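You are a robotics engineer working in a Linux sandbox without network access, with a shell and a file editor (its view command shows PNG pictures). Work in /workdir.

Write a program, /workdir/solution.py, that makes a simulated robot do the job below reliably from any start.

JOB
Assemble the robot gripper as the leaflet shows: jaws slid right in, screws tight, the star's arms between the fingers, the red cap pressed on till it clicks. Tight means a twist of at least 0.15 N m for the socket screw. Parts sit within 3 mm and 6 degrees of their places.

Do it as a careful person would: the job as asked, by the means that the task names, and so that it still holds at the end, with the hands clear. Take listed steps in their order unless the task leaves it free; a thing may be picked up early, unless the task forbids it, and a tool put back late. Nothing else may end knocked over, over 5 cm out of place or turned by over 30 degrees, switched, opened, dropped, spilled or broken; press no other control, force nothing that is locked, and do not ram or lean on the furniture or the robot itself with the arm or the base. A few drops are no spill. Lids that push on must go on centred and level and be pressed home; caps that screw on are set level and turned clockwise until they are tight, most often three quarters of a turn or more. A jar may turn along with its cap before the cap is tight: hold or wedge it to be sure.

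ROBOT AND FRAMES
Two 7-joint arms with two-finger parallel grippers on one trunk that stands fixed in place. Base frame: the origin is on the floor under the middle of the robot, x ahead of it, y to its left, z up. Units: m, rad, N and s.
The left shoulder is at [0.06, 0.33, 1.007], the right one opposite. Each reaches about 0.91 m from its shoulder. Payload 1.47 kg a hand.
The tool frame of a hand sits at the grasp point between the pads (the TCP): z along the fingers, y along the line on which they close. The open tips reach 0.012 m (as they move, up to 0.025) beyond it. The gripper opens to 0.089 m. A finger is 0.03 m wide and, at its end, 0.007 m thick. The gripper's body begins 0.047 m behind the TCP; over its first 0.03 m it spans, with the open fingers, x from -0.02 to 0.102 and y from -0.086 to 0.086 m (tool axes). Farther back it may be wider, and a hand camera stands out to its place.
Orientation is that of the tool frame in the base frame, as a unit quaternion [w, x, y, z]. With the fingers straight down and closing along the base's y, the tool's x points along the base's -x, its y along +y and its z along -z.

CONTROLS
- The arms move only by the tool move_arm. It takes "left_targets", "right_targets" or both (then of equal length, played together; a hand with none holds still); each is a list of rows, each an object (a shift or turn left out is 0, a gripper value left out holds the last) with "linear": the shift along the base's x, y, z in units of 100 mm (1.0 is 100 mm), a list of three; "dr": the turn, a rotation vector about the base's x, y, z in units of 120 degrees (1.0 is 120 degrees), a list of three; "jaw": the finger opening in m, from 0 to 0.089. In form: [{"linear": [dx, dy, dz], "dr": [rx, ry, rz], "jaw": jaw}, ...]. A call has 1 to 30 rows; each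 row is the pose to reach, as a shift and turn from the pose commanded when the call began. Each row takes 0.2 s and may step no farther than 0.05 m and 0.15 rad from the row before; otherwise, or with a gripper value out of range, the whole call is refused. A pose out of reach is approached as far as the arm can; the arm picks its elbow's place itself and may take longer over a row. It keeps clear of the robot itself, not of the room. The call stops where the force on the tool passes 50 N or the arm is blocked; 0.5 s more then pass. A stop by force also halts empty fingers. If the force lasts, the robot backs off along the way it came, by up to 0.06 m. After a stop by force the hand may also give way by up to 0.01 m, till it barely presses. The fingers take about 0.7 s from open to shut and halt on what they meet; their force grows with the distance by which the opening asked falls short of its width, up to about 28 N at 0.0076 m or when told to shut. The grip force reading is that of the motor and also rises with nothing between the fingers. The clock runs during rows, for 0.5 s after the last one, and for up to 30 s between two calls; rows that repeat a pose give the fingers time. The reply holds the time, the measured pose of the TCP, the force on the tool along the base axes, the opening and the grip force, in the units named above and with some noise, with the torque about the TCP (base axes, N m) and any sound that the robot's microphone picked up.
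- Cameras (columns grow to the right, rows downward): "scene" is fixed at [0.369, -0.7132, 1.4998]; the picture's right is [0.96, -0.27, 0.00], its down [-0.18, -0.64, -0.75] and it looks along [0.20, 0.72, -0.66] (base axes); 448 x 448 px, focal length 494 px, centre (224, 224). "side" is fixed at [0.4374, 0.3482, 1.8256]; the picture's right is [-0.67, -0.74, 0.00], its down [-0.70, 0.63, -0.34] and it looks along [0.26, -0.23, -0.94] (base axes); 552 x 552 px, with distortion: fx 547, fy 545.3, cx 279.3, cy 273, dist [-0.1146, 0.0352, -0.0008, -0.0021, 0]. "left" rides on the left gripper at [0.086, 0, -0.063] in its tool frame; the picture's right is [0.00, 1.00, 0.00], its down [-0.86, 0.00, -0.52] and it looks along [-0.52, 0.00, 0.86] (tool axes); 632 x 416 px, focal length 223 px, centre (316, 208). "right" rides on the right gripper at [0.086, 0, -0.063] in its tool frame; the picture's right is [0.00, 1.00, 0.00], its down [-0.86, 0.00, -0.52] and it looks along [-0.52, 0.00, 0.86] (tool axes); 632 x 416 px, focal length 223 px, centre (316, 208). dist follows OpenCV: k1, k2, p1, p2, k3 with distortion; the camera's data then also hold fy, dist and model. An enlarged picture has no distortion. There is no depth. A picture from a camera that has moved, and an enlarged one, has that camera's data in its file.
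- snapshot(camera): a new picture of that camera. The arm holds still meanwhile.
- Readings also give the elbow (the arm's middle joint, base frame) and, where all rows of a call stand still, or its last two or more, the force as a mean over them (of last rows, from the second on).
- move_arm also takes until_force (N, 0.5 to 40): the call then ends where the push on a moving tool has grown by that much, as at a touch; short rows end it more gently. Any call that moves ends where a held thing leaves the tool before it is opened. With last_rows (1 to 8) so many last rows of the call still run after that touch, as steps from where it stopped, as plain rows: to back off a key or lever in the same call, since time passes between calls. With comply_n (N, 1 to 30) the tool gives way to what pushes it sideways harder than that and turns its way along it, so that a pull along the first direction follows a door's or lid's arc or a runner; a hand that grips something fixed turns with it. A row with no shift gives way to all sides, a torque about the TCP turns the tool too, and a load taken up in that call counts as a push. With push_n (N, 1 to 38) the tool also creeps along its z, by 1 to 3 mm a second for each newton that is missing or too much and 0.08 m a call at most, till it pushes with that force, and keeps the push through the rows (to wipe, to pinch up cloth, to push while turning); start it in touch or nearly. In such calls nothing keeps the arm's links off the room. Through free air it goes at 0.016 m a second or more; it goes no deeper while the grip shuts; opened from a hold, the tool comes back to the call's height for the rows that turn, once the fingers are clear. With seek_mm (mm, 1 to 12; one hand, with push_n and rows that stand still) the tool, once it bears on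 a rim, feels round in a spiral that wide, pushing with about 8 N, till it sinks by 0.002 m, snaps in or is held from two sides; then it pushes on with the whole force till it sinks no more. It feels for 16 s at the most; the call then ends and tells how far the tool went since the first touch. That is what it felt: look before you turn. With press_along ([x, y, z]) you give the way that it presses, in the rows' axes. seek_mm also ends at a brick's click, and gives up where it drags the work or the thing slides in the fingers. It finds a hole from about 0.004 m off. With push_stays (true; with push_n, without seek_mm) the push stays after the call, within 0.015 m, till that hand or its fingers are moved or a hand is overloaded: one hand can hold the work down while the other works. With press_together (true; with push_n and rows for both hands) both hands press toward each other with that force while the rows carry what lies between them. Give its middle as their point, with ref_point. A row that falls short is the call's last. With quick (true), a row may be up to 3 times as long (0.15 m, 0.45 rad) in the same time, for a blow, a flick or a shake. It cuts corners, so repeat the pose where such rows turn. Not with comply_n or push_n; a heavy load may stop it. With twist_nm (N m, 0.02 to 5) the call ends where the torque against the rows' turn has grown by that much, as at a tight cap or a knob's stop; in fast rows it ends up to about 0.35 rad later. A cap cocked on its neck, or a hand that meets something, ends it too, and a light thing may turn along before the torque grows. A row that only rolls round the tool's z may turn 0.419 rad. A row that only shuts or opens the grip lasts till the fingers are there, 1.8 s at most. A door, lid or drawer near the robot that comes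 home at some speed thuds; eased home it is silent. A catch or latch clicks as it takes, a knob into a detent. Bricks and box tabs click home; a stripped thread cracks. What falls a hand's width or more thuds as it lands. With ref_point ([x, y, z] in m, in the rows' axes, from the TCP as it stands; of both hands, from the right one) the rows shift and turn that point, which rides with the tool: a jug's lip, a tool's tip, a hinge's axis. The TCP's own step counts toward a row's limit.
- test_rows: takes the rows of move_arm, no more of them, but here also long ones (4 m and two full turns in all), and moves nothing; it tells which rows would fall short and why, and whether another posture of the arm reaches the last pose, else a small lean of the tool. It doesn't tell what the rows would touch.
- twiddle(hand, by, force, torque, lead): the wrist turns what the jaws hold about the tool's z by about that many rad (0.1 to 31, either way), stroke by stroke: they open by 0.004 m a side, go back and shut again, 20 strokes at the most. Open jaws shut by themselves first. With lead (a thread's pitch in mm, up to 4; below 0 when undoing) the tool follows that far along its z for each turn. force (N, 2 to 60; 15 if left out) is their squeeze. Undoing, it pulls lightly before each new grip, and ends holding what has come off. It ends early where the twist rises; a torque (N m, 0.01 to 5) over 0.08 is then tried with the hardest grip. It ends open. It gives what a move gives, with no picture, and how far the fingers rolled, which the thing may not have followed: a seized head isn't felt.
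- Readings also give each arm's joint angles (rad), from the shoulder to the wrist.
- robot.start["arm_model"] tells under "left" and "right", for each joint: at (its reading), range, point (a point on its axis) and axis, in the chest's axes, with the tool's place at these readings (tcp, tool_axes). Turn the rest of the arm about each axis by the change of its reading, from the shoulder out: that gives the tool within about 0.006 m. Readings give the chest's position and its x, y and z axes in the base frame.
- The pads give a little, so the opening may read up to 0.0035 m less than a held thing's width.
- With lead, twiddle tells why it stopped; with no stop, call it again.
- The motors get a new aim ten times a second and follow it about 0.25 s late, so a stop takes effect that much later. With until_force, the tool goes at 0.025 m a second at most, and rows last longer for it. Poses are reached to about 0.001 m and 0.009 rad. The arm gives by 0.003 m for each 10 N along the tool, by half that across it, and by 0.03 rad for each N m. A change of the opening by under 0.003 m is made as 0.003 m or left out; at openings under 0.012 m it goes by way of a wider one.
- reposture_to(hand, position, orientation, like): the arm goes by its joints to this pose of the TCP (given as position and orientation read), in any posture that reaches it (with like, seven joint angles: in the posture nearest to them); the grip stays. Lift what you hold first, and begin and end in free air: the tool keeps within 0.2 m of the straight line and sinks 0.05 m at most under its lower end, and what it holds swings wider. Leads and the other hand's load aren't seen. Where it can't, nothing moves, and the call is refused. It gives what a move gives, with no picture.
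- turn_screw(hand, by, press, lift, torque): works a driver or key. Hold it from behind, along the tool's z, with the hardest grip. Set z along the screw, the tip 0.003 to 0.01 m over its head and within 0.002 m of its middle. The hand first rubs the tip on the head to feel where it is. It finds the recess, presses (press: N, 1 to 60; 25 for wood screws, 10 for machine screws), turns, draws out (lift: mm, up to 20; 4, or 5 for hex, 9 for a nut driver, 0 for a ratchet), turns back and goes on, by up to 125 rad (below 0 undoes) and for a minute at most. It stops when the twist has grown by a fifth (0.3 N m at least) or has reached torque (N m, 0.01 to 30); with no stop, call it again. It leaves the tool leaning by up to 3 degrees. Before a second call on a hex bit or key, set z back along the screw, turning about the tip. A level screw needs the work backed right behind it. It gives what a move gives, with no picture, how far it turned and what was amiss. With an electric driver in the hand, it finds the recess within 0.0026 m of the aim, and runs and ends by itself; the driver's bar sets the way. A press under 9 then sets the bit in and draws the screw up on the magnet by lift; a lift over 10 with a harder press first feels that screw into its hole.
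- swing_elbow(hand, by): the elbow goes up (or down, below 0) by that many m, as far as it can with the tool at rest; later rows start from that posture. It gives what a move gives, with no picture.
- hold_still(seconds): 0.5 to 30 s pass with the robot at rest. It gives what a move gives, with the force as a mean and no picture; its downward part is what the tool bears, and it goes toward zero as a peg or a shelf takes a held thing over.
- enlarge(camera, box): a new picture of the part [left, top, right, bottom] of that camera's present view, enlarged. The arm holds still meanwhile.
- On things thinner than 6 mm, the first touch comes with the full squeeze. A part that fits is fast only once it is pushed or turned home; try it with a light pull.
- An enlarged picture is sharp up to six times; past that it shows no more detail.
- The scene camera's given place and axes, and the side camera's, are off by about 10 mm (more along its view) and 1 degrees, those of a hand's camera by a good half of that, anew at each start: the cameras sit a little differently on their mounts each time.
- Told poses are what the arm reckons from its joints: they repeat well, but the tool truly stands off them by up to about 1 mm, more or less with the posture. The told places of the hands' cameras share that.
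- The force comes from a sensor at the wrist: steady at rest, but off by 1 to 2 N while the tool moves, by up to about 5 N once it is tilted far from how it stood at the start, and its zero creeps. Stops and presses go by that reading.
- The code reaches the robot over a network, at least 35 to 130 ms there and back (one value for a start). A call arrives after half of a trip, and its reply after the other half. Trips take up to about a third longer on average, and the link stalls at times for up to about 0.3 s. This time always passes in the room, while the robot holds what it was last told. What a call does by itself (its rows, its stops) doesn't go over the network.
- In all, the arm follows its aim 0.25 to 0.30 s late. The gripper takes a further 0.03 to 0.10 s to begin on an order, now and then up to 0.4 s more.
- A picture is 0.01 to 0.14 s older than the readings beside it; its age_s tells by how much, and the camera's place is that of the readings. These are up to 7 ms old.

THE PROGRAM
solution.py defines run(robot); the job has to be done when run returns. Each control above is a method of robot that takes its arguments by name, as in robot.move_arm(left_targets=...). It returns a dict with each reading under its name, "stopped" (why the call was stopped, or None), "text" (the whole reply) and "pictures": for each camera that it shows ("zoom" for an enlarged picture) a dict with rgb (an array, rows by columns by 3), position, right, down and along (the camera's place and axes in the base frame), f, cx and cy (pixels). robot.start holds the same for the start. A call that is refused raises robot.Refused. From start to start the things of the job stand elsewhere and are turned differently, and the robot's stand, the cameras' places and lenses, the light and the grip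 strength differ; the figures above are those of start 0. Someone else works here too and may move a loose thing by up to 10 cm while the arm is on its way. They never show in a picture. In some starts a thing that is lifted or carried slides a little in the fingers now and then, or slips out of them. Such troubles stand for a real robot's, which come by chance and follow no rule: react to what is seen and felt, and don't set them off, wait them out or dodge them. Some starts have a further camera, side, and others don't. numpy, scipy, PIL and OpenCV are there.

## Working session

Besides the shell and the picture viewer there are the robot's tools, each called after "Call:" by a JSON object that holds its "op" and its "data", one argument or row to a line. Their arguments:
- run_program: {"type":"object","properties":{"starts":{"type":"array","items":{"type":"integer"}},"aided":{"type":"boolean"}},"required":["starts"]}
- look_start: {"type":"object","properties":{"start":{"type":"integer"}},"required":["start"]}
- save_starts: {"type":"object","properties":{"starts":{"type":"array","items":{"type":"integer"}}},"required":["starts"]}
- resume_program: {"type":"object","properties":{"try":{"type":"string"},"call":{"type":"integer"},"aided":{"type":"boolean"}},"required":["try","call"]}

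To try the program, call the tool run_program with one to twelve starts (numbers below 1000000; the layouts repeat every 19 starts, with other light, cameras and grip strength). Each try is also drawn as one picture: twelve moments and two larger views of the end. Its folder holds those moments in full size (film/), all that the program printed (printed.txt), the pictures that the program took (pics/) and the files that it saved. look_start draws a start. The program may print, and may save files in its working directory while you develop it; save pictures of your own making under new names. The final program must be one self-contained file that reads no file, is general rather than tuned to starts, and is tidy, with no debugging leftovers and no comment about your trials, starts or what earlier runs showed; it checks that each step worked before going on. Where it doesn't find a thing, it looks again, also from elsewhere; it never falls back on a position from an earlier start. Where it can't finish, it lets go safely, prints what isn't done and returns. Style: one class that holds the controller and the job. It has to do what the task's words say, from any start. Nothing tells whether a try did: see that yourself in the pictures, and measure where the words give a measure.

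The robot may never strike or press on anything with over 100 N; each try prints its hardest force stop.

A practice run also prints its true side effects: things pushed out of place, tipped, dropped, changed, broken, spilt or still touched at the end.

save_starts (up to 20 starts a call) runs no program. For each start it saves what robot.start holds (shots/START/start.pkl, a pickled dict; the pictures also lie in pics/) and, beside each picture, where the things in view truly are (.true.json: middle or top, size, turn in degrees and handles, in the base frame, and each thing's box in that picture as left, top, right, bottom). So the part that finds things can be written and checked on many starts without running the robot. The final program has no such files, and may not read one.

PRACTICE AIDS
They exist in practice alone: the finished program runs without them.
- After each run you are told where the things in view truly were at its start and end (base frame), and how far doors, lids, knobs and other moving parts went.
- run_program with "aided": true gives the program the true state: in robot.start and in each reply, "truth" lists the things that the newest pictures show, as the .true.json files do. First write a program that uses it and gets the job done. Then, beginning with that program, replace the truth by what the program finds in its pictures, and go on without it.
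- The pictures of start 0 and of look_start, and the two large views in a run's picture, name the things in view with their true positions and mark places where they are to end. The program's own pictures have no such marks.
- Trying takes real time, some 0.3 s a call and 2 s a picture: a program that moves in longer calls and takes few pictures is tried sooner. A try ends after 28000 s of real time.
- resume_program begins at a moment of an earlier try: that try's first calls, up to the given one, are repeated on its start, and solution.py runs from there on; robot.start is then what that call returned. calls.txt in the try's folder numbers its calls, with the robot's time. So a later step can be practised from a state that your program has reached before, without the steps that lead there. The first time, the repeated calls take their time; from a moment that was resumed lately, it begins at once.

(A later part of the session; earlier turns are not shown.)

```bash
cd /workdir && cat src/h_job.py; cat build.py dev_hooks.py
```

```text
    # ------------------------------------------------------------ the key

    def sweep(self, arm, grip, screw):
        """The key's yaws from which and to which an arm can turn it clockwise over a screw."""
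        over = carry(screw.place, UP * (SCREW_HEAD + 0.01))
        yaws = heading(over - arm.shoulder) - heading(inv(grip)[:3, 0]) + np.arange(126, -127, -2) * DEG
        runs = ndimage.label(np.isfinite(self.strain(arm, np.array([pose(over, UP * yaw) for yaw in yaws]) @ inv(grip))))[0]
        return yaws[runs == np.bincount(runs)[1:].argmax() + 1][[0, -1]] if runs.any() else yaws[[0, 0]]

    def plan_key(self, key):
        """Holds the handle by its ends, leaning no more than it takes to reach the screws with long strokes."""
        best = Record(cost=np.inf)
        for arm, start, pitch in itertools.product(self.arms.values(), alike(key.shape, key.place), range(0, 37, 4)):
            tool = mm(z=108, rz=90) @ FINGERS_DOWN @ mm(ry=pitch) @ pose(UP * (0.019 - tip_reach(0.076)))
            grasp = Record(tool=tool, width=0.076, depth=0.038)
            sixths = np.array([(np.ptp(self.sweep(arm, inv(tool), screw)) - 10 * DEG) // HEX
                               for screw in self.each("screw") if not screw.tight])
            if sixths.min() > 0:
                cost = (6 * (1 / sixths).sum() + 0.02 * pitch
                        + self.exact_crowding(grasp, (None, start), self.scene(key), 6 * MM)[0]
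                        + self.strain(arm, np.array([start, raised(start, 0.065)]) @ tool).max())
                if cost < best.cost:
                    best = Record(cost=cost, arm=arm, grasp=grasp, gap=6 * MM, start=start,
                                  likeness=inv(start) @ key.place)
        if np.isinf(best.cost):
            raise RuntimeError("there is no way to reach the screws with the key")
        return best

    def measure_key(self, arm, view):
        """Measures how the key sits in the fingers: its swing by the tip in a close view, its slide by the handle."""
        key = arm.tool @ arm.grip
        wide = self.look_at(arm, arm.held.shape, key)
        for slides, swings in ((range(-4, 15, 2), range(-15, 16)), ([0], range(-2, 3))):
            key = best_of(fit_place([wide], arm.held.shape, raised(key, -slide * MM), (0.4, 2, 2, 0, 0, 1),
                                    (1, 0.5, 0.25), axes=key) for slide in slides)[0]
            starts = [key @ KEY_HANDLE @ mm(rx=angle) @ inv(KEY_HANDLE) for angle in swings]
            key, match = best_of(fit_place([view], self.models["tip"], start, (0, 0, 0, 0.7, 0.7, 0),
                                           (1, 0.5, 0.25, 0.12), axes=start @ KEY_HANDLE) for start in starts)
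        self.note("  tip", self.apart(key, arm.tool @ arm.grip, key), match) #DEV
        self.show([view], self.models["tip"], key); self.show([wide], arm.held.shape, key) #DEV
        if match < 0.38:
            raise RuntimeError("the key sits askew in the fingers")
        arm.grip = inv(arm.tool) @ key

    def sight_socket(self, arm, screw):
        """Measures the key's tip and, in the same picture, the place and turn of the screw's socket."""
        view = self.look(arm, np.r_[carry(arm.tool @ arm.grip, square(0.018, 0.018)),
                                    carry(raised(screw.place, 0.024), square(0.01, 0.01))])
        self.measure_key(arm, view)
        others = self.scene(screw)
        head, match = fit_place([view], screw.shape, screw.place, (2, 2, 0, 0, 0, 0), (1.5, 0.7, 0.3, 0.15), others)
        if match < 0.3:
            raise RuntimeError("the screw is not where it was")
        before = screw.place #DEV
        screw.place, hexagon = best_of(fit_place([view], self.models["socket"], start, (0, 0, 0.3, 0, 0, 15), (0.3, 0.15, 0.1),
                                        others + [(screw.shape, head)]) for start in spun(head, 4, period=HEX))
        self.note("  socket", self.apart(np.eye(4), before, screw.place), match, hexagon) #DEV
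        self.show([view], self.models["socket"], screw.place, others + [(screw.shape, head)]) #DEV
        screw.place[:3, 3] = head[:3, 3]

    def turn_key(self, arm, angle, shift=0 * UP, **options):
        """Turns the key about the upright through its tip. Gives why it stopped, or None."""
        aim, count = self.aim(arm), int(abs(angle) / 0.14) + 1
        return self.play(arm, [nudged(aim, shift * share, UP * angle * share, (aim @ arm.grip)[:3, 3])
                               for share in np.arange(1, count + 1) / count], **options)

    def engage(self, arm, screw):
        """Lowers the key's tip to the socket's floor, rubbing it round if it stands on the rim.
        Tells whether it is in."""
        head = carry(screw.place, UP * SCREW_HEAD)
        depth, rim = -3 * MM, 0
        for radius in (0, 0.6 * MM, 1.2 * MM):
            spots = [head + (x, y, -depth - 1 * MM) for x, y in arc(radius, 0, 400, count=11 if radius else 1)]
            poses = [nudged(self.shifted_to(arm, spot), turn=UP * 0.14 * np.sin(k * np.pi / 2), pivot=spot)
                     for k, spot in enumerate(spots)]
            poses += [self.shifted_to(arm, head - UP * each) for each in np.arange(depth + MM, SOCKET + 7 * MM, MM)]
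            self.play(arm, poses, until_force=7 if radius else 4)
            depth = head[2] - (arm.tool @ arm.grip)[2, 3]
            self.note("   engage", radius, ((arm.tool @ arm.grip)[:3, 3] - head) / MM, arm.force, bool(self.reply["stopped"])) #DEV
            rim = min(rim, depth)
            if depth > rim + 0.6 * SOCKET:
                return depth < 1.6 * SOCKET
        return False

    def stroke(self, arm, screw):
        """Sets the key into a screw and turns it as far as the arm can, or till the screw is tight; meanwhile it
        keeps the jaw from creeping out of its slot. Tells whether the key went in."""
        first, last = self.sweep(arm, arm.grip, screw)
        if first - last < HEX + 5 * DEG:
            raise RuntimeError("the key can't be turned as it is held")

        def over(height):
            yaw = first - (first - heading(screw.place[:3, 0])) % HEX
            return pose(carry(screw.place, UP * (SCREW_HEAD + height)), UP * yaw) @ inv(arm.grip)

        def yaw_at(tool):
            return (first + last) / 2 + wrap(heading((tool @ arm.grip)[:3, 0]) - (first + last) / 2)

        for _ in range(2):
            self.turn_key(arm, yaw_at(over(0)) - yaw_at(self.aim(arm)))
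            self.arrive(arm, pose(over(0)[:3, 0] * (-0.006, -0.006, 0)) @ over(KEY_HOVER))
            self.sight_socket(arm, screw)
            if abs(yaw_at(over(0)) - yaw_at(arm.tool)) < HEX / 2:
                break
        self.arrive(arm, over(KEY_HOVER), over(0.003), step=0.012)
        engaged = self.engage(arm, screw)
        if engaged:
            screw.place[2, 3] += ((arm.tool @ arm.grip - screw.place)[2, 3] + SOCKET - SCREW_HEAD) / 2
            start = yaw_at(self.aim(arm))
            inward = (self.body.place - screw.place)[:3, 3] * (1, 1, 0)
            inward *= np.clip(norm(inward) - SCREW_CIRCLE, 0, 1.2 * MM) / norm(inward)
            sink = SCREW_LEAD * (start - last) - 0.5 * MM
            stopped = self.turn_key(arm, last - start, inward - UP * sink, twist_nm=0.2)
            turned = start - yaw_at(arm.tool) - BACKLASH
            screw.place = nudged(screw.place, inward / 2 - UP * SCREW_LEAD * turned, -UP * turned)
            self.note("   turned", self.astray(screw) / MM, turned / DEG, bool(stopped), arm.force, arm.torque, ((arm.tool @ arm.grip)[:3, 3] - carry(screw.place, UP * SCREW_HEAD)) / MM) #DEV
            twist = 0
            for _ in range(5 if stopped else 0):
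                self.turn_key(arm, -3 * DEG)
                twist = arm.torque[2]
                self.note("   twist", arm.torque, arm.force, self.sounds()) #DEV
                if twist > TIGHT:
                    break
            screw.tight = twist > TIGHT
            self.turn_key(arm, BACKLASH + 0.15 * twist)
        self.go(arm, raised(self.aim(arm), 0.008), step=0.002)
        self.note("   out", arm.force) #DEV
        self.go(arm, self.shifted_to(arm, carry(screw.place, UP * (SCREW_HEAD + KEY_HOVER))), step=0.015)
        return engaged

    def tighten(self, arm, screw, grip):
        """Drives a screw home stroke by stroke. Breaks off once the key has slid far from the given grip."""
        middle = np.mean(self.sweep(arm, arm.grip, screw))
        self.travel(arm, pose(carry(screw.place, UP * (SCREW_HEAD + KEY_HOVER)), UP * middle) @ inv(arm.grip))
        self.take_bearings(arm)
        misses = 0
        for _ in range(60):
            misses = 0 if self.stroke(arm, screw) else misses + 1
            if screw.tight or separation(arm.grip @ KEY_HANDLE, grip @ KEY_HANDLE) > 0.02:
                return
            if misses > 4:
                raise RuntimeError("the key does not go into the screw")
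        raise RuntimeError("the screw does not get tight")

    def tighten_screws(self):
        """Takes the key from its holder, tightens the screws and puts it back."""
        key = self.each("key")[0]
        plan = self.plan_key(key)
        self.inspect(plan.arm, key, lean_and_yaw(plan.start @ plan.grasp.tool)[1])
        plan = self.plan_key(key)
        arm, seat = plan.arm, key.seat
        self.take(key, plan)
        key.seat, key.fitted, grip = None, False, arm.grip
        self.lift(arm, seat.depth + 0.005)
        for screw in self.each("screw"):
            if not screw.tight:
                self.tighten(arm, screw, grip)
                self.checkpoint("screw") #DEV
            if not screw.tight:
                break
        self.put(arm, seat)
        self.review()

    # ------------------------------------------------------------ the leaflet's steps

    def seats(self, kind):
        """The seats for this kind of part that are still empty."""
        host, offsets, depth = SEATS.get(kind, (None, [], 0))
        taken = [thing.seat for thing in self.each(kind) if thing.seat]
        return [Record(kind=kind, host=thing, offset=offset, depth=depth * MM)
                for thing in self.each(host) for offset in offsets
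                if not any(seat.host is thing and seat.offset is offset for seat in taken)]

    @staticmethod
    def astray(thing):
        """How far a fitted thing is off its seat: along the seat's x, y and z, and turned about its z."""
        error = inv(thing.seat.host.place @ thing.seat.offset) @ thing.place
        folds = thing.shape.folds
        return np.r_[error[:3, 3], wrap(heading(error[:3, 0]), 2 * np.pi / folds) if folds else 0]

    def press(self, arm, force):
        """Presses straight down in small steps till it clicks or the force is reached, and eases off again.
        The arm gives sideways under the load, which each step sets right. Tells whether it clicked."""
        aim, tool, free = self.aim(arm), arm.tool, arm.force
        for _ in range(16):
            self.go(arm, pose((tool - arm.tool)[:3, 3] * (1.5, 1.5, 0) - UP * 3.5 * MM) @ self.aim(arm))
            self.note("  press", arm.force - free, (arm.tool - tool)[:3, 3] / MM, self.sounds()) #DEV
            clicked = any(word in self.reply["text"].partition("heard:")[2] for word in ("snap", "click"))
            if clicked or arm.force[2] - free[2] > force:
                break
        self.go(arm, raised(aim, (arm.tool - aim)[2, 3]), step=0.008)
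        return clicked

    def press_cap(self, cap):
        """Presses a cap that has not clicked with the shut fingers, and feels whether it is home."""
        arm = self.arms[self.working]
        top = carry(cap.seat.host.place @ cap.seat.offset, UP * cap.shape.high[2])
        tool = self.within_reach(arm, tool_pose(top + UP * 0.06, heading(top - arm.shoulder) + np.pi))
        tool[:3, 3] += top - carry(tool, UP * tip_reach(0))
        tool = raised(tool, 7 * MM * norm(tool[:2, 2]))
        self.set_opening(arm, 0)
        self.travel(arm, raised(tool, 0.03))
        self.take_bearings(arm)
        self.go(arm, raised(tool, 0.012))
        cap.tight = self.press(arm, 32) or (arm.tool - tool)[2, 3] < 2 * MM
        self.note("  pressed", cap.tight, (arm.tool - tool)[:3, 3] / MM) #DEV
        self.go(arm, raised(tool, 0.03))
        if not cap.tight:
            raise RuntimeError("the cap does not click")

    def put(self, arm, seat):
        """Fits the held thing, lets go of it and checks that it sits right."""
        thing = arm.held
        self.insert(arm, seat)
        thing.seat, thing.fitted = seat, True
        if thing.kind == "cap":
            thing.tight = self.press(arm, 26)
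        self.let_go(arm)
        thing.place = seat.host.place @ seat.offset
        if self.locate([self.look_at(arm, thing.shape, thing.place)], thing) < 0.35 or self.strayed(thing):
            self.review()

    def fit_part(self, kind):
        """Takes the handiest loose part of a kind to its seat, or to where it can be gripped anew."""
        seats, plans = self.seats(kind), []
        for thing in self.each(kind, fitted=False):
            with contextlib.suppress(RuntimeError):
                plans.append((self.plan(thing, seats), thing))
        if not plans:
            raise RuntimeError(f"no {kind} is in sight and within reach")
        plan, thing = min(plans, key=lambda each: each[0].cost + 0.5 * (each[0].arm.name != self.working))
        self.note("FIT", kind, thing.place[:3, 3], thing.place[2, 2]) #DEV
        self.inspect(plan.arm, thing, lean_and_yaw(plan.start @ plan.grasp.tool)[1])
        plan = self.plan(thing, seats, plan.arm)
        self.note("  plan", plan.arm.name, plan.cost, plan.grasp.depth, plan.grasp.cost, np.arccos(-plan.grasp.tool[2, 2]) / DEG, plan.seat is None) #DEV
        self.take(thing, plan)
        self.lift(plan.arm)
        if not plan.seat:
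            self.set_down(plan.arm, plan.end)
        elif plan.seat.host.kind == "rack":
            self.insert(plan.arm, plan.seat)
            self.let_go(plan.arm)
        else:
            self.put(plan.arm, plan.seat)

    # ------------------------------------------------------------ checking and mending

    def strayed(self, thing):
        """Whether a part that can slide or turn on its seat has done so."""
        outward, turn = self.astray(thing)[[0, 3]]
        return {"jaw": outward > 1.8 * MM, "star": abs(turn) > 3 * DEG}.get(thing.kind, False)

    def finger_on(self, jaw):
        return next((finger for finger in self.each("finger", fitted=True) if finger.seat.host is jaw), None)

    def review(self):
        """Measures the assembly from three sides, and strikes from it what is no longer there."""
        arm, views = self.arms[self.working], []
        middle = carry(self.body.place, UP * 0.11)
        for turn in (-1.8, 0, 1.8):
            self.travel(arm, self.viewpoint(arm, middle, heading(middle - arm.shoulder) + np.pi + turn, 0))
            views.append(self.take_bearings(arm))
        for kind in ("sleeve", "piston", "jaw", "cover", "finger", "dowel", "screw", "star", "cap"):
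            for thing in self.each(kind, fitted=True):
                if not (thing.seat.host.fitted and self.is_there(views, thing)):
                    self.note("  LOST", kind) #DEV
                    thing.seat, thing.fitted, self.stock_known = None, False, False
        self.reviewed = True

    def is_there(self, views, thing):
        """Measures a fitted part anew. One that the views hardly show counts as there if it is locked in."""
        host = thing.seat.host
        locked = {"sleeve": self.each("piston", fitted=True), "piston": self.each("jaw", fitted=True),
                  "cover": self.each("finger", fitted=True), "dowel": self.finger_on(host)}
        if locked.get(thing.kind):
            return True
        if thing.kind == "screw":
            thing.place[:2, 3] = (host.place @ thing.seat.offset)[:2, 3]
        match = self.locate(views, thing, wide=True)
        if thing.kind == "finger":
            slide = self.astray(thing)[0] / MM
            host.place = host.place @ mm(slide - np.clip(slide, -0.8, 0.8))
        return match > 0.28 or thing.tight or self.finger_on(thing) is not None

    def set_right(self, thing):
        """Grips a part that has strayed on its seat (a jaw by its finger) and slides or turns it home."""
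        mend = thing.seat.host.place @ thing.seat.offset @ inv(thing.place)
        handle = self.finger_on(thing) or thing
        goal = mend @ handle.place
        plan = self.plan(handle, [])
        plan.likeness = inv(plan.start) @ handle.place
        self.note("MEND", thing.kind, self.astray(thing) / MM) #DEV
        arm = plan.arm
        self.travel(arm, self.aloft(arm, plan.start @ plan.grasp.tool))
        self.take_bearings(arm)
        self.take(handle, plan)
        self.move(arm, goal @ mm(-0.6 * (thing.kind == "jaw")) @ inv(arm.grip), step=1 * MM, until_force=6)
        self.let_go(arm)
        self.displace(thing, mend)
        handle.place = goal
        self.review()

    def free_hand(self):
        """Puts what a hand still holds back where it was taken from."""
        for arm in self.arms.values():
            if arm.held and arm.held.kind == "key":
                with contextlib.suppress(RuntimeError):
                    self.put(arm, self.seats("key")[0])
            if arm.held and arm.held.fitted:
                self.let_go(arm)
            elif arm.held:
                self.set_down(arm, arm.held.place)

    # ------------------------------------------------------------ the whole job

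    def prepare(self):
        self.things = []
        for arm in self.arms.values():
            self.reposture(arm, arm.park)
            self.set_opening(arm, 0.03)
        self.find_body()
        self.calibrate()

    def withdraw(self):
        """Takes the working hand clear, empty."""
        arm = self.arms[self.working]
        if arm.held:
            self.move(arm, raised(self.aim(arm), -0.2), step=0.005, until_force=3)
            self.let_go(arm)
        self.park(arm)

    def steps_left(self):
        """What is still to do, in its order, as (words, action)."""
        steps = []
        for kind in SEATS:
            if len(self.each(kind, fitted=True)) < STOCK[kind]:
                steps.append((f"put the {kind} in place", functools.partial(self.fit_part, kind)))
            steps += [(f"set the {kind} right", functools.partial(self.set_right, thing))
                      for thing in self.each(kind, fitted=True) if self.reviewed and self.strayed(thing)]
            if kind == "key" and sum(screw.tight for screw in self.each("screw")) < STOCK["screw"]:
                steps.append(("tighten the screws", self.tighten_screws))
        steps += [("press the cap home", functools.partial(self.press_cap, cap))
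                  for cap in self.each("cap", fitted=True) if not cap.tight]
        if not self.reviewed:
            steps.append(("check the assembly", self.review))
        return steps

    def work(self):
        for _ in range(MOST_STEPS):
            if self.reply["clock"] > 3300: break #DEV
            if not self.steps_left() or self.setbacks > MOST_SETBACKS:
                break
            try:
                self.advance()
            except Exception as trouble:
                print(f"Setback: {trouble}")
                self.note("SETBACK", trouble, "" if type(trouble) is RuntimeError else traceback.format_exc()[-900:]) #DEV
                self.setbacks, self.stock_known = self.setbacks + 1, False
        for finish in (self.free_hand, self.withdraw):
                finish()
        left = [words for words, _ in self.steps_left()]
        print("Not done: " + ", ".join(left) if left else "The gripper is assembled.")

    def advance(self):
        """Takes the next step; after a setback, it first finds out how things stand."""
        if self.bench is None:
            self.prepare()
            return #DEV
        elif self.stock_known:
            _, action = self.steps_left()[0]
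            self.reviewed = False
            if abs(self.arms[self.working].joints[2]) > 0.9:
                self.park(self.arms[self.working])
            action()
            self.setbacks = 0
        else:
            self.free_hand()
            if self.each("sleeve", fitted=True) and not self.reviewed:
                self.review()
            self.take_stock()
            self.stock_known = True
        self.checkpoint("step") #DEV


def run(robot):
    GripperAssembly(robot).work()
"usage: build.py dev [resume.pkl|-] [experiment.py] | final"
import sys,glob,re
src=''.join(open(f).read() for f in sorted(glob.glob('/workdir/src/*.py')))
if sys.argv[1]=='dev':
    res=sys.argv[2] if len(sys.argv)>2 and sys.argv[2]!='-' else None
    src+=f"\nRESUME={res and '/workdir/'+res!r}\nEXPERIMENT=None\n"+open('/workdir/dev_hooks.py').read()
    if len(sys.argv)>3: src+=open(sys.argv[3]).read()
else:
    src=''.join(l for l in src.splitlines(True) if '#DEV' not in l)
compile(src,'solution.py','exec')
open('/workdir/solution.py','w').write(src)


import pickle, time, traceback, os, resource
np.set_printoptions(precision=3, suppress=True, linewidth=220)
KIND={'bronze guide sleeve':'sleeve','piston':'piston','blue chip cover':'cover','black base jaw':'jaw','dowel pin':'dowel','aluminium finger':'finger','brass pusher star':'star','socket screw':'screw','tee handle hex key':'key','red retaining cap':'cap'}
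class Proxy:
    def __init__(s, robot): s.r, s.n, s.start, s.Refused, s.truth, s.log = robot, 0, robot.start, robot.Refused, robot.start.get('truth'), open('replies.txt', 'w')
    def __getattr__(s, name):
        def call(**kw):
            s.n += 1; out = getattr(s.r, name)(**kw); s.truth = out.get('truth') or s.truth
            if name not in ('enlarge', 'snapshot'): print('##', s.n, name, {k: (len(v) if k.endswith('targets') else v) for k, v in kw.items()}, out['text'].replace('\n', ' | '), file=s.log, flush=True)
            return out
        return call
class Dev(GripperAssembly):
    shots = 0
    def note(s, *a):
        def f(x):
            if isinstance(x, (float, np.floating)): return f'{x:.4f}' if abs(x) < 0.1 else f'{x:.2f}'
            if isinstance(x, np.ndarray): return '[' + ' '.join(f'{v:.3f}' if abs(x).max() < 1.2 and x.size == 3 and x[2] > 0.7 else f'{v:.2f}' if abs(x).max() < 1 else f'{v:.1f}' for v in x.ravel()) + ']'
            return str(x)
        with open('out.txt', 'a') as o: print(f"{s.reply['clock']:.0f}s #{s.robot.n}", *map(f, a), file=o)
    def apart(s, axes, a, b): return np.r_[(b - a)[:3, 3] @ axes[:3, :3] / MM, turn_between(a, b) @ axes[:3, :3] / DEG]
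    def sounds(s): return [l for l in s.reply['text'].split('\n') if 'sound' in l.lower() or 'hear' in l.lower()] or ''
    def truth(s, kind, place):
        c = [t for t in s.robot.truth or [] if KIND.get(t['name']) == kind]
        if not c: return ''
        t = min(c, key=lambda t: norm(t['centre'] - place[:3, 3])); return f"truth {t['centre']} yaw {t['yaw']} tilt {t['tilt']} {t['foot_top_z']}"
    def show(s, views, shape, place, screens=()):
        for view in views:
            im = (255 * (view.rgb / 255.) ** 0.7).astype(np.uint8)
            for u, v in pixels(view, carry(inv(view.camera) @ place, visible_edges(view, shape, place, screens)[0])): cv2.circle(im, (int(u * 16), int(v * 16)), 18, (255, 0, 255), -1, cv2.LINE_AA, 4)
            s.shots += 1; name = f'o{s.robot.n:04d}_{s.shots % 10}'; cv2.putText(im, name, (3, 16), 0, 0.6, (255, 255, 0), 2); cv2.imwrite(name + '.jpg', im[..., ::-1])
            kind = [k for k, m in s.models.items() if m is shape]
            with open('views.pkl', 'ab') as o: pickle.dump(dict(n=s.robot.n, kind=kind, place=place, png=cv2.imencode('.jpg', view.rgb, [cv2.IMWRITE_JPEG_QUALITY, 97, cv2.IMWRITE_JPEG_SAMPLING_FACTOR, cv2.IMWRITE_JPEG_SAMPLING_FACTOR_444])[1], camera=view.camera, f=view.f, centre=view.centre, tool=getattr(view, 'tool', None), opening=getattr(view, 'opening', 0), things=[(t.kind, t.place, t.fitted) for t in s.things]), o)
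    def peek(s, arm, screw):
        if not s.robot.truth: return ''
        s.robot.enlarge(camera=arm.name, box=[216, 60, 416, 300]); return s.truth('screw', screw.place) + s.truth('jaw', screw.place)
    def checkpoint(s, tag):
        s.note('CHECK', tag, time.strftime('%H:%M:%S'), 'cpu', int(time.process_time()), 'MB', resource.getrusage(0).ru_maxrss // 1000)
        for t in s.things: t.shape = None
        pickle.dump(dict(new=1, flags=(s.stock_known, s.reviewed), things=s.things, misses=[], surveys=s.surveys, clutter=s.clutter, working=s.working, survey=Record(inland=s.survey.inland, corner=s.survey.corner),
                         arms={h: dict(mount=a.mount, mount_error=a.mount_error, base_error=a.base_error, bias=a.bias, grip=a.grip, held=a.held, sent=a.sent) for h, a in s.arms.items()}, start={k: v for k, v in s.first.items() if k in ('arm_model', 'chest position')} | {'pictures': {h: {**s.first['pictures'][h], 'rgb': np.broadcast_to(np.uint8(0), s.first['pictures'][h]['rgb'].shape).shape} for h in HANDS}}), open(f'state_{s.robot.n}.pkl', 'wb'))
        for t in s.things: t.shape = s.models[t.kind]
def make(robot):
    p = Proxy(robot); st = None
    if RESUME:
        st = pickle.load(open(RESUME, 'rb')); [q.update(rgb=np.zeros(q['rgb'], np.uint8)) for q in st['start']['pictures'].values() if isinstance(q['rgb'], tuple)]; p.n = int(RESUME.split('_')[-1][:-4])
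        p.start = {**p.hold_still(seconds=0.5), **st['start']}
    j = Dev(p); j.first = p.start
    if st:
        if 'new' in st:
            j.things, j.misses, j.surveys = st['things'], st['misses'], st['surveys']; j.stock_known, j.reviewed = st.get('flags', (True, False))
            for t in j.things: t.shape = j.models[t.kind]
            for h, a in j.arms.items(): vars(a).update({'mount': mm(86, 0, -63) @ mm(ry=-31.11) @ mm(rz=90), **st['arms'][h]})
        else:
            for t in st['things']: vars(j.add(t['kind'], t['place'])).update(t)
            for h, a in j.arms.items(): a.mount_error, a.base_error, a.bias, a.grip, held = st['arms'][h]
        j.body = j.things[0]; j.bench = j.body.place[2, 3]; j.clutter, j.working, j.survey = st['clutter'], st['working'], st['survey']
        if hasattr(j.survey, 'bare'): j.survey.inland = 3 * ndimage.distance_transform_edt(j.survey.bare)
        j.read(p.start)
    return j
def run(robot):
    j = make(robot)
    try: (EXPERIMENT or Dev.work)(j)
    except Exception: j.note(traceback.format_exc()[-1500:]); print('FAILED')
```

```bash
cd /workdir && cat tools/ed.py tools/st.py tools/pl.py t1.py tools/sum.sh tools/lg.sh tools/mc.py; ls
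```

```text
def sub(p,a,b,new):
    s=open(p).read(); i=s.index(a); k=s.index(b,i) if b else len(s); open(p,'w').write(s[:i]+new+s[k:])
def rep(p,a,b):
    s=open(p).read(); assert a in s,a; open(p,'w').write(s.replace(a,b))
A,B,C,D,E,F,G,H=['src/'+n+'.py' for n in 'a_geom b_models c_fit d_find e_motion f_survey g_handle h_job'.split()]
exec(open('tools/off.py').read())
import json,os,re
def state(run,n):
    n=max(k for k in [int(f.split('_')[-1][:-4]) for f in glob.glob(f'runs/{run}/state_*.pkl')] if k<=n); print('state',n)
    st=pickle.load(open(f'runs/{run}/state_{n}.pkl','rb')); j=job()
    j.things,j.misses,j.surveys,j.clutter,j.working,j.survey=[st[k] for k in 'things misses surveys clutter working survey'.split()]
    for t in j.things: t.shape=j.models[t.kind]
    for h,a in j.arms.items(): vars(a).update({'mount': mm(86, 0, -63) @ mm(ry=-31.11) @ mm(rz=90), **st['arms'][h]})
    if hasattr(j.survey, 'bare'): j.survey.inland = 3 * ndimage.distance_transform_edt(j.survey.bare)
    j.body=j.things[0]; j.bench=j.body.place[2,3]; return j
def pics(j,run,n,count=12):
    hands={}
    for l in open(f'runs/{run}/replies.txt'):
        m=re.match(r"## (\d+) move_arm \{'(\w+)_targets",l)
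        if m: hands[int(m[1])]=(m[2],float(re.search(m[2]+r'_gripper_width: ([-\d.]+)',l)[1]))
    out=[]
    calls=[int(l.split()[0]) for l in open(f'runs/{run}/calls.txt') if l.split()[-1]=='enlarge']
    for k,f in [x for x in zip(calls,sorted(glob.glob(f'runs/{run}/pics/*_zoom.png'),key=lambda f:int(os.path.basename(f).split('_')[0]))) if x[0]<=n][-count:]:
        p=json.load(open(f[:-3]+'json')); p['rgb']=cv2.imread(f)[...,::-1]
        v=make_view(p); h,v.opening=hands[max(i for i in hands if i<k)]; v.n=k; out.append(j.calibrated(j.arms[h],v))
    return out
def crop(v,point,half,size=300,things=(),g=.7):
    l=carry(inv(v.camera),np.array(point,float)); u,w=pixels(v,l); s=size/(2*half*v.f/l[2]); A=np.array([[s,0,size/2-s*u],[0,s,size/2-s*w]])
    im=cv2.warpAffine((255*(v.rgb/255.)**g).astype(np.uint8),A,(size,size),flags=cv2.INTER_CUBIC)
    for sh,pl in things:
        for x,y in pixels(v,carry(inv(v.camera)@pl,visible_edges(v,sh,pl)[0]))*s+A[:,2]: cv2.circle(im,(int(x*16),int(y*16)),14,(255,0,255),-1,cv2.LINE_AA,4)
    return im
def save(T,cols=4,name='v/m.png'):
    T=T+[T[0]*0]*(-len(T)%cols); cv2.imwrite(name,np.vstack([np.hstack(T[i:i+cols]) for i in range(0,len(T),cols)])[...,::-1])
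def nearest(V,p,k=4): return [v for v in sorted(V,key=lambda v:norm(v.camera[:3,3]-p)) if in_picture(v,pixels(v,carry(inv(v.camera),np.array(p,float))))][:k]
def logged(run):
    out=[]
    with open(f'runs/{run}/views.pkl','rb') as f:
        while True:
            try: out.append(pickle.load(f))
            except (EOFError,pickle.UnpicklingError): return out
def as_view(j,r):
    v=view_of(cv2.imdecode(r['png'],1),r['camera'],r['f'],r['centre']); v.tool,v.opening=r['tool'],r['opening']
    v.screens=[(j.models['fingertip'],v.tool@p) for p in fingertip_poses(v.opening)]; return v
def inspections(run):
    L=logged(run); ns={int(l.split()[1][1:]) for l in open(f'runs/{run}/out.txt') if ' inspect ' in l}
    return [[r for r in L if r['n']==n][:2] for n in sorted(ns)]
exec(open('tools/st.py').read())
STATE={'sleeve':53,'piston':134,'jaw':230,'cover':249,'dowel':307,'finger':385,'screw':449,'star':871,'cap':891}
def setup(kind,bx,by,k,dx,dy,yaw,z=0):
    j=state('021_start2',STATE[kind]); sh=pose((bx-j.body.place[0,3],by-j.body.place[1,3],0))
    for t in j.things: t.place=sh@t.place
    j.clutter=[(m,sh@p) for m,p in j.clutter]; j.survey.corner=j.survey.corner+sh[:3,3]
    t=j.each(kind,fitted=False)[0]; t.place=pose(j.body.place[:3,3]+(dx,dy,z),UP*yaw*DEG)@t.shape.rests[k].place
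    return j,t
def tell(j,t,p):
    g=p.grasp; ob=j.scene(t); a=p.start@g.tool; b=p.end@g.tool
    print(' ->',p.arm.name,'cost %.1f hold %.2f depth %.1f width %.0f gap %.1f'%(p.cost,g.cost,g.depth/MM,g.width/MM,p.gap/MM),'lean %.0f(cam %.1f) %.0f(cam %.1f)'%(np.arccos(-a[2,2])/DEG,a[2,0],np.arccos(-b[2,2])/DEG,b[2,0]),'strain %.2f %.2f'%(j.strain(p.arm,a),j.strain(p.arm,b)),'crowd %.2f %.2f'%(j.exact_crowding(g,(None,p.start),ob,p.gap)[0],j.exact_crowding(g,(p.seat,p.end),ob,2.5*MM)[0]),'to',p.seat and p.seat.host.kind,p.end[2,:3].round(1))
if __name__=='__main__':
  for a in eval(sys.argv[1]):
    j,t=setup(*a); t0=time.time()
    try: tell(j,t,j.plan(t,j.seats(t.kind)))
    except RuntimeError as e: print(e)
    print(a,'%.1fs'%(time.time()-t0))
exec(open('tools/pl.py').read().split("if __name__")[0])
j=state('024_start4',262); t=j.each('jaw',fitted=False)[0]; seat=j.seats('jaw')[0]; ob=j.scene(t)
G=grasps_of(t.shape,GRIP_FACES['jaw']); e=[(seat,j.release_place(seat))]
st,cr=j.rough_costs(G,e,ob,2.5*MM); c=st.min(0)[:,0]+cr[:,0]+[g.cost for g in G]; print(np.isfinite(c).sum(),np.isfinite(st.min(0)).sum())
print([(carry(p,np.zeros(3)).round(3),round(heading(p[:3,0])/DEG),(m.high-m.low).round(3)) for m,p in j.clutter])
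seen=set()
for k in np.argsort(c)[:np.isfinite(c).sum()]:
    g=G[k]; x,spot=j.exact_crowding(g,e[0],ob,2.5*MM); b=e[0][1]@g.tool; key=(round(g.width/MM),round(np.arccos(-b[2,2])/DEG),round(b[2,0],1))
    if key not in seen or np.isfinite(x): print(key,round(c[k],1),st[:,k,0].round(1),x,spot.round(3),b[:3,3].round(3)); seen.add(key)
for d in /workdir/runs/$1_*; do echo "== $(basename $d)"; grep -E "FIT|SETBACK|LOST|MEND|GIVING|Error|File|CHECK screw" $d/out.txt | sed 's/ FIT \([a-z]*\) .*\] 1.00/ \1/; s/ FIT \([a-z]*\) .*\]/ \1/; s/^[0-9]*s //; s/CHECK screw.*/T/' | tr '\n' ';' | cut -c1-${2:-1500}; echo; done
awk -v a=$2 -v b=$3 '{n=substr($2,2)+0} n>=a&&n<=b' /workdir/runs/$1/out.txt | grep -vE "plan pass|CHECK|${4:-zzzz}" | sed 's/^[0-9]*s //; s/  */ /g' | cut -c1-${5:-150}
exec(open('tools/st.py').read())
import multiprocessing as mp, copy
Off.note=lambda s,*a:None
STATE={'sleeve':53,'piston':134,'jaw':230,'cover':249,'dowel':307,'finger':385,'screw':449,'star':871,'cap':891}
def one(a):
    kind,bx,by,N=a; rng=np.random.default_rng(int(bx*1000)+len(kind)); j=state('021_start2',STATE[kind])
    sh=pose((bx-j.body.place[0,3],by-j.body.place[1,3],0))
    for t in j.things: t.place=sh@t.place
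    j.clutter=[(m,sh@p) for m,p in j.clutter]; j.survey.corner=j.survey.corner+sh[:3,3]
    t=j.each(kind,fitted=False)[0]; out=[]
    while len(out)<N:
        k=rng.choice([i for i,q in enumerate(t.shape.rests) if i and q.steady]); r=rng.uniform(0.03,0.17); a=rng.uniform(0,7)
        p=pose(j.body.place[:3,3]+(r*np.cos(a),r*np.sin(a),0),UP*rng.uniform(0,7))@t.shape.rests[k].place
        for z in (0,12,75,85):
            q=raised(p,z*MM); c=clearance(j.scene(t),carry(raised(q,0.8*MM),t.shape.skin))
            foot=carry(q,t.shape.middle); foot[2]=j.bench+z*MM-MM
            if c.min()>0 and (z==0 or clearance(j.scene(t),foot[None])[0]<0): break
        else: continue
        t.place=q; t0=time.process_time()
        try: pl=j.plan(t,j.seats(kind)); c=pl.cost
        except RuntimeError: c=np.inf
        out.append((kind,bx,by,k,z,r,np.degrees(wrap(a)),c,time.process_time()-t0,q))
    return out
if __name__=='__main__':
    kinds=sys.argv[2:] or list(STATE)
    with mp.Pool() as P: R=sum(P.map(one,[(k,x,y,int(sys.argv[1])) for k in kinds for x,y in ((.46,-.1),(.56,0),(.66,.05),(.71,-.05))],1),[])
    pickle.dump(R,open('/tmp/mc.pkl','wb'))
    for k in kinds:
        r=[x for x in R if x[0]==k]; print(k,len(r),'bad',sum(np.isinf(x[7]) for x in r),'cost>8',sum(8<x[7]<np.inf for x in r),'t %.1f'%np.mean([x[8] for x in r]),[(x[1],int(x[3]),x[4],round(x[5]*1000),round(x[6])) for x in r if np.isinf(x[7])][:12])
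base.py
build.py
cal0.pkl
dev_collect.py
dev_hooks.py
e1.py
fit0.pkl
pics
runs
shots
solution.py
src
start0
t1.py
t2.py
t3.py
t4.py
t5.py
t6.py
t7.py
tools
truth0.pkl
v
```

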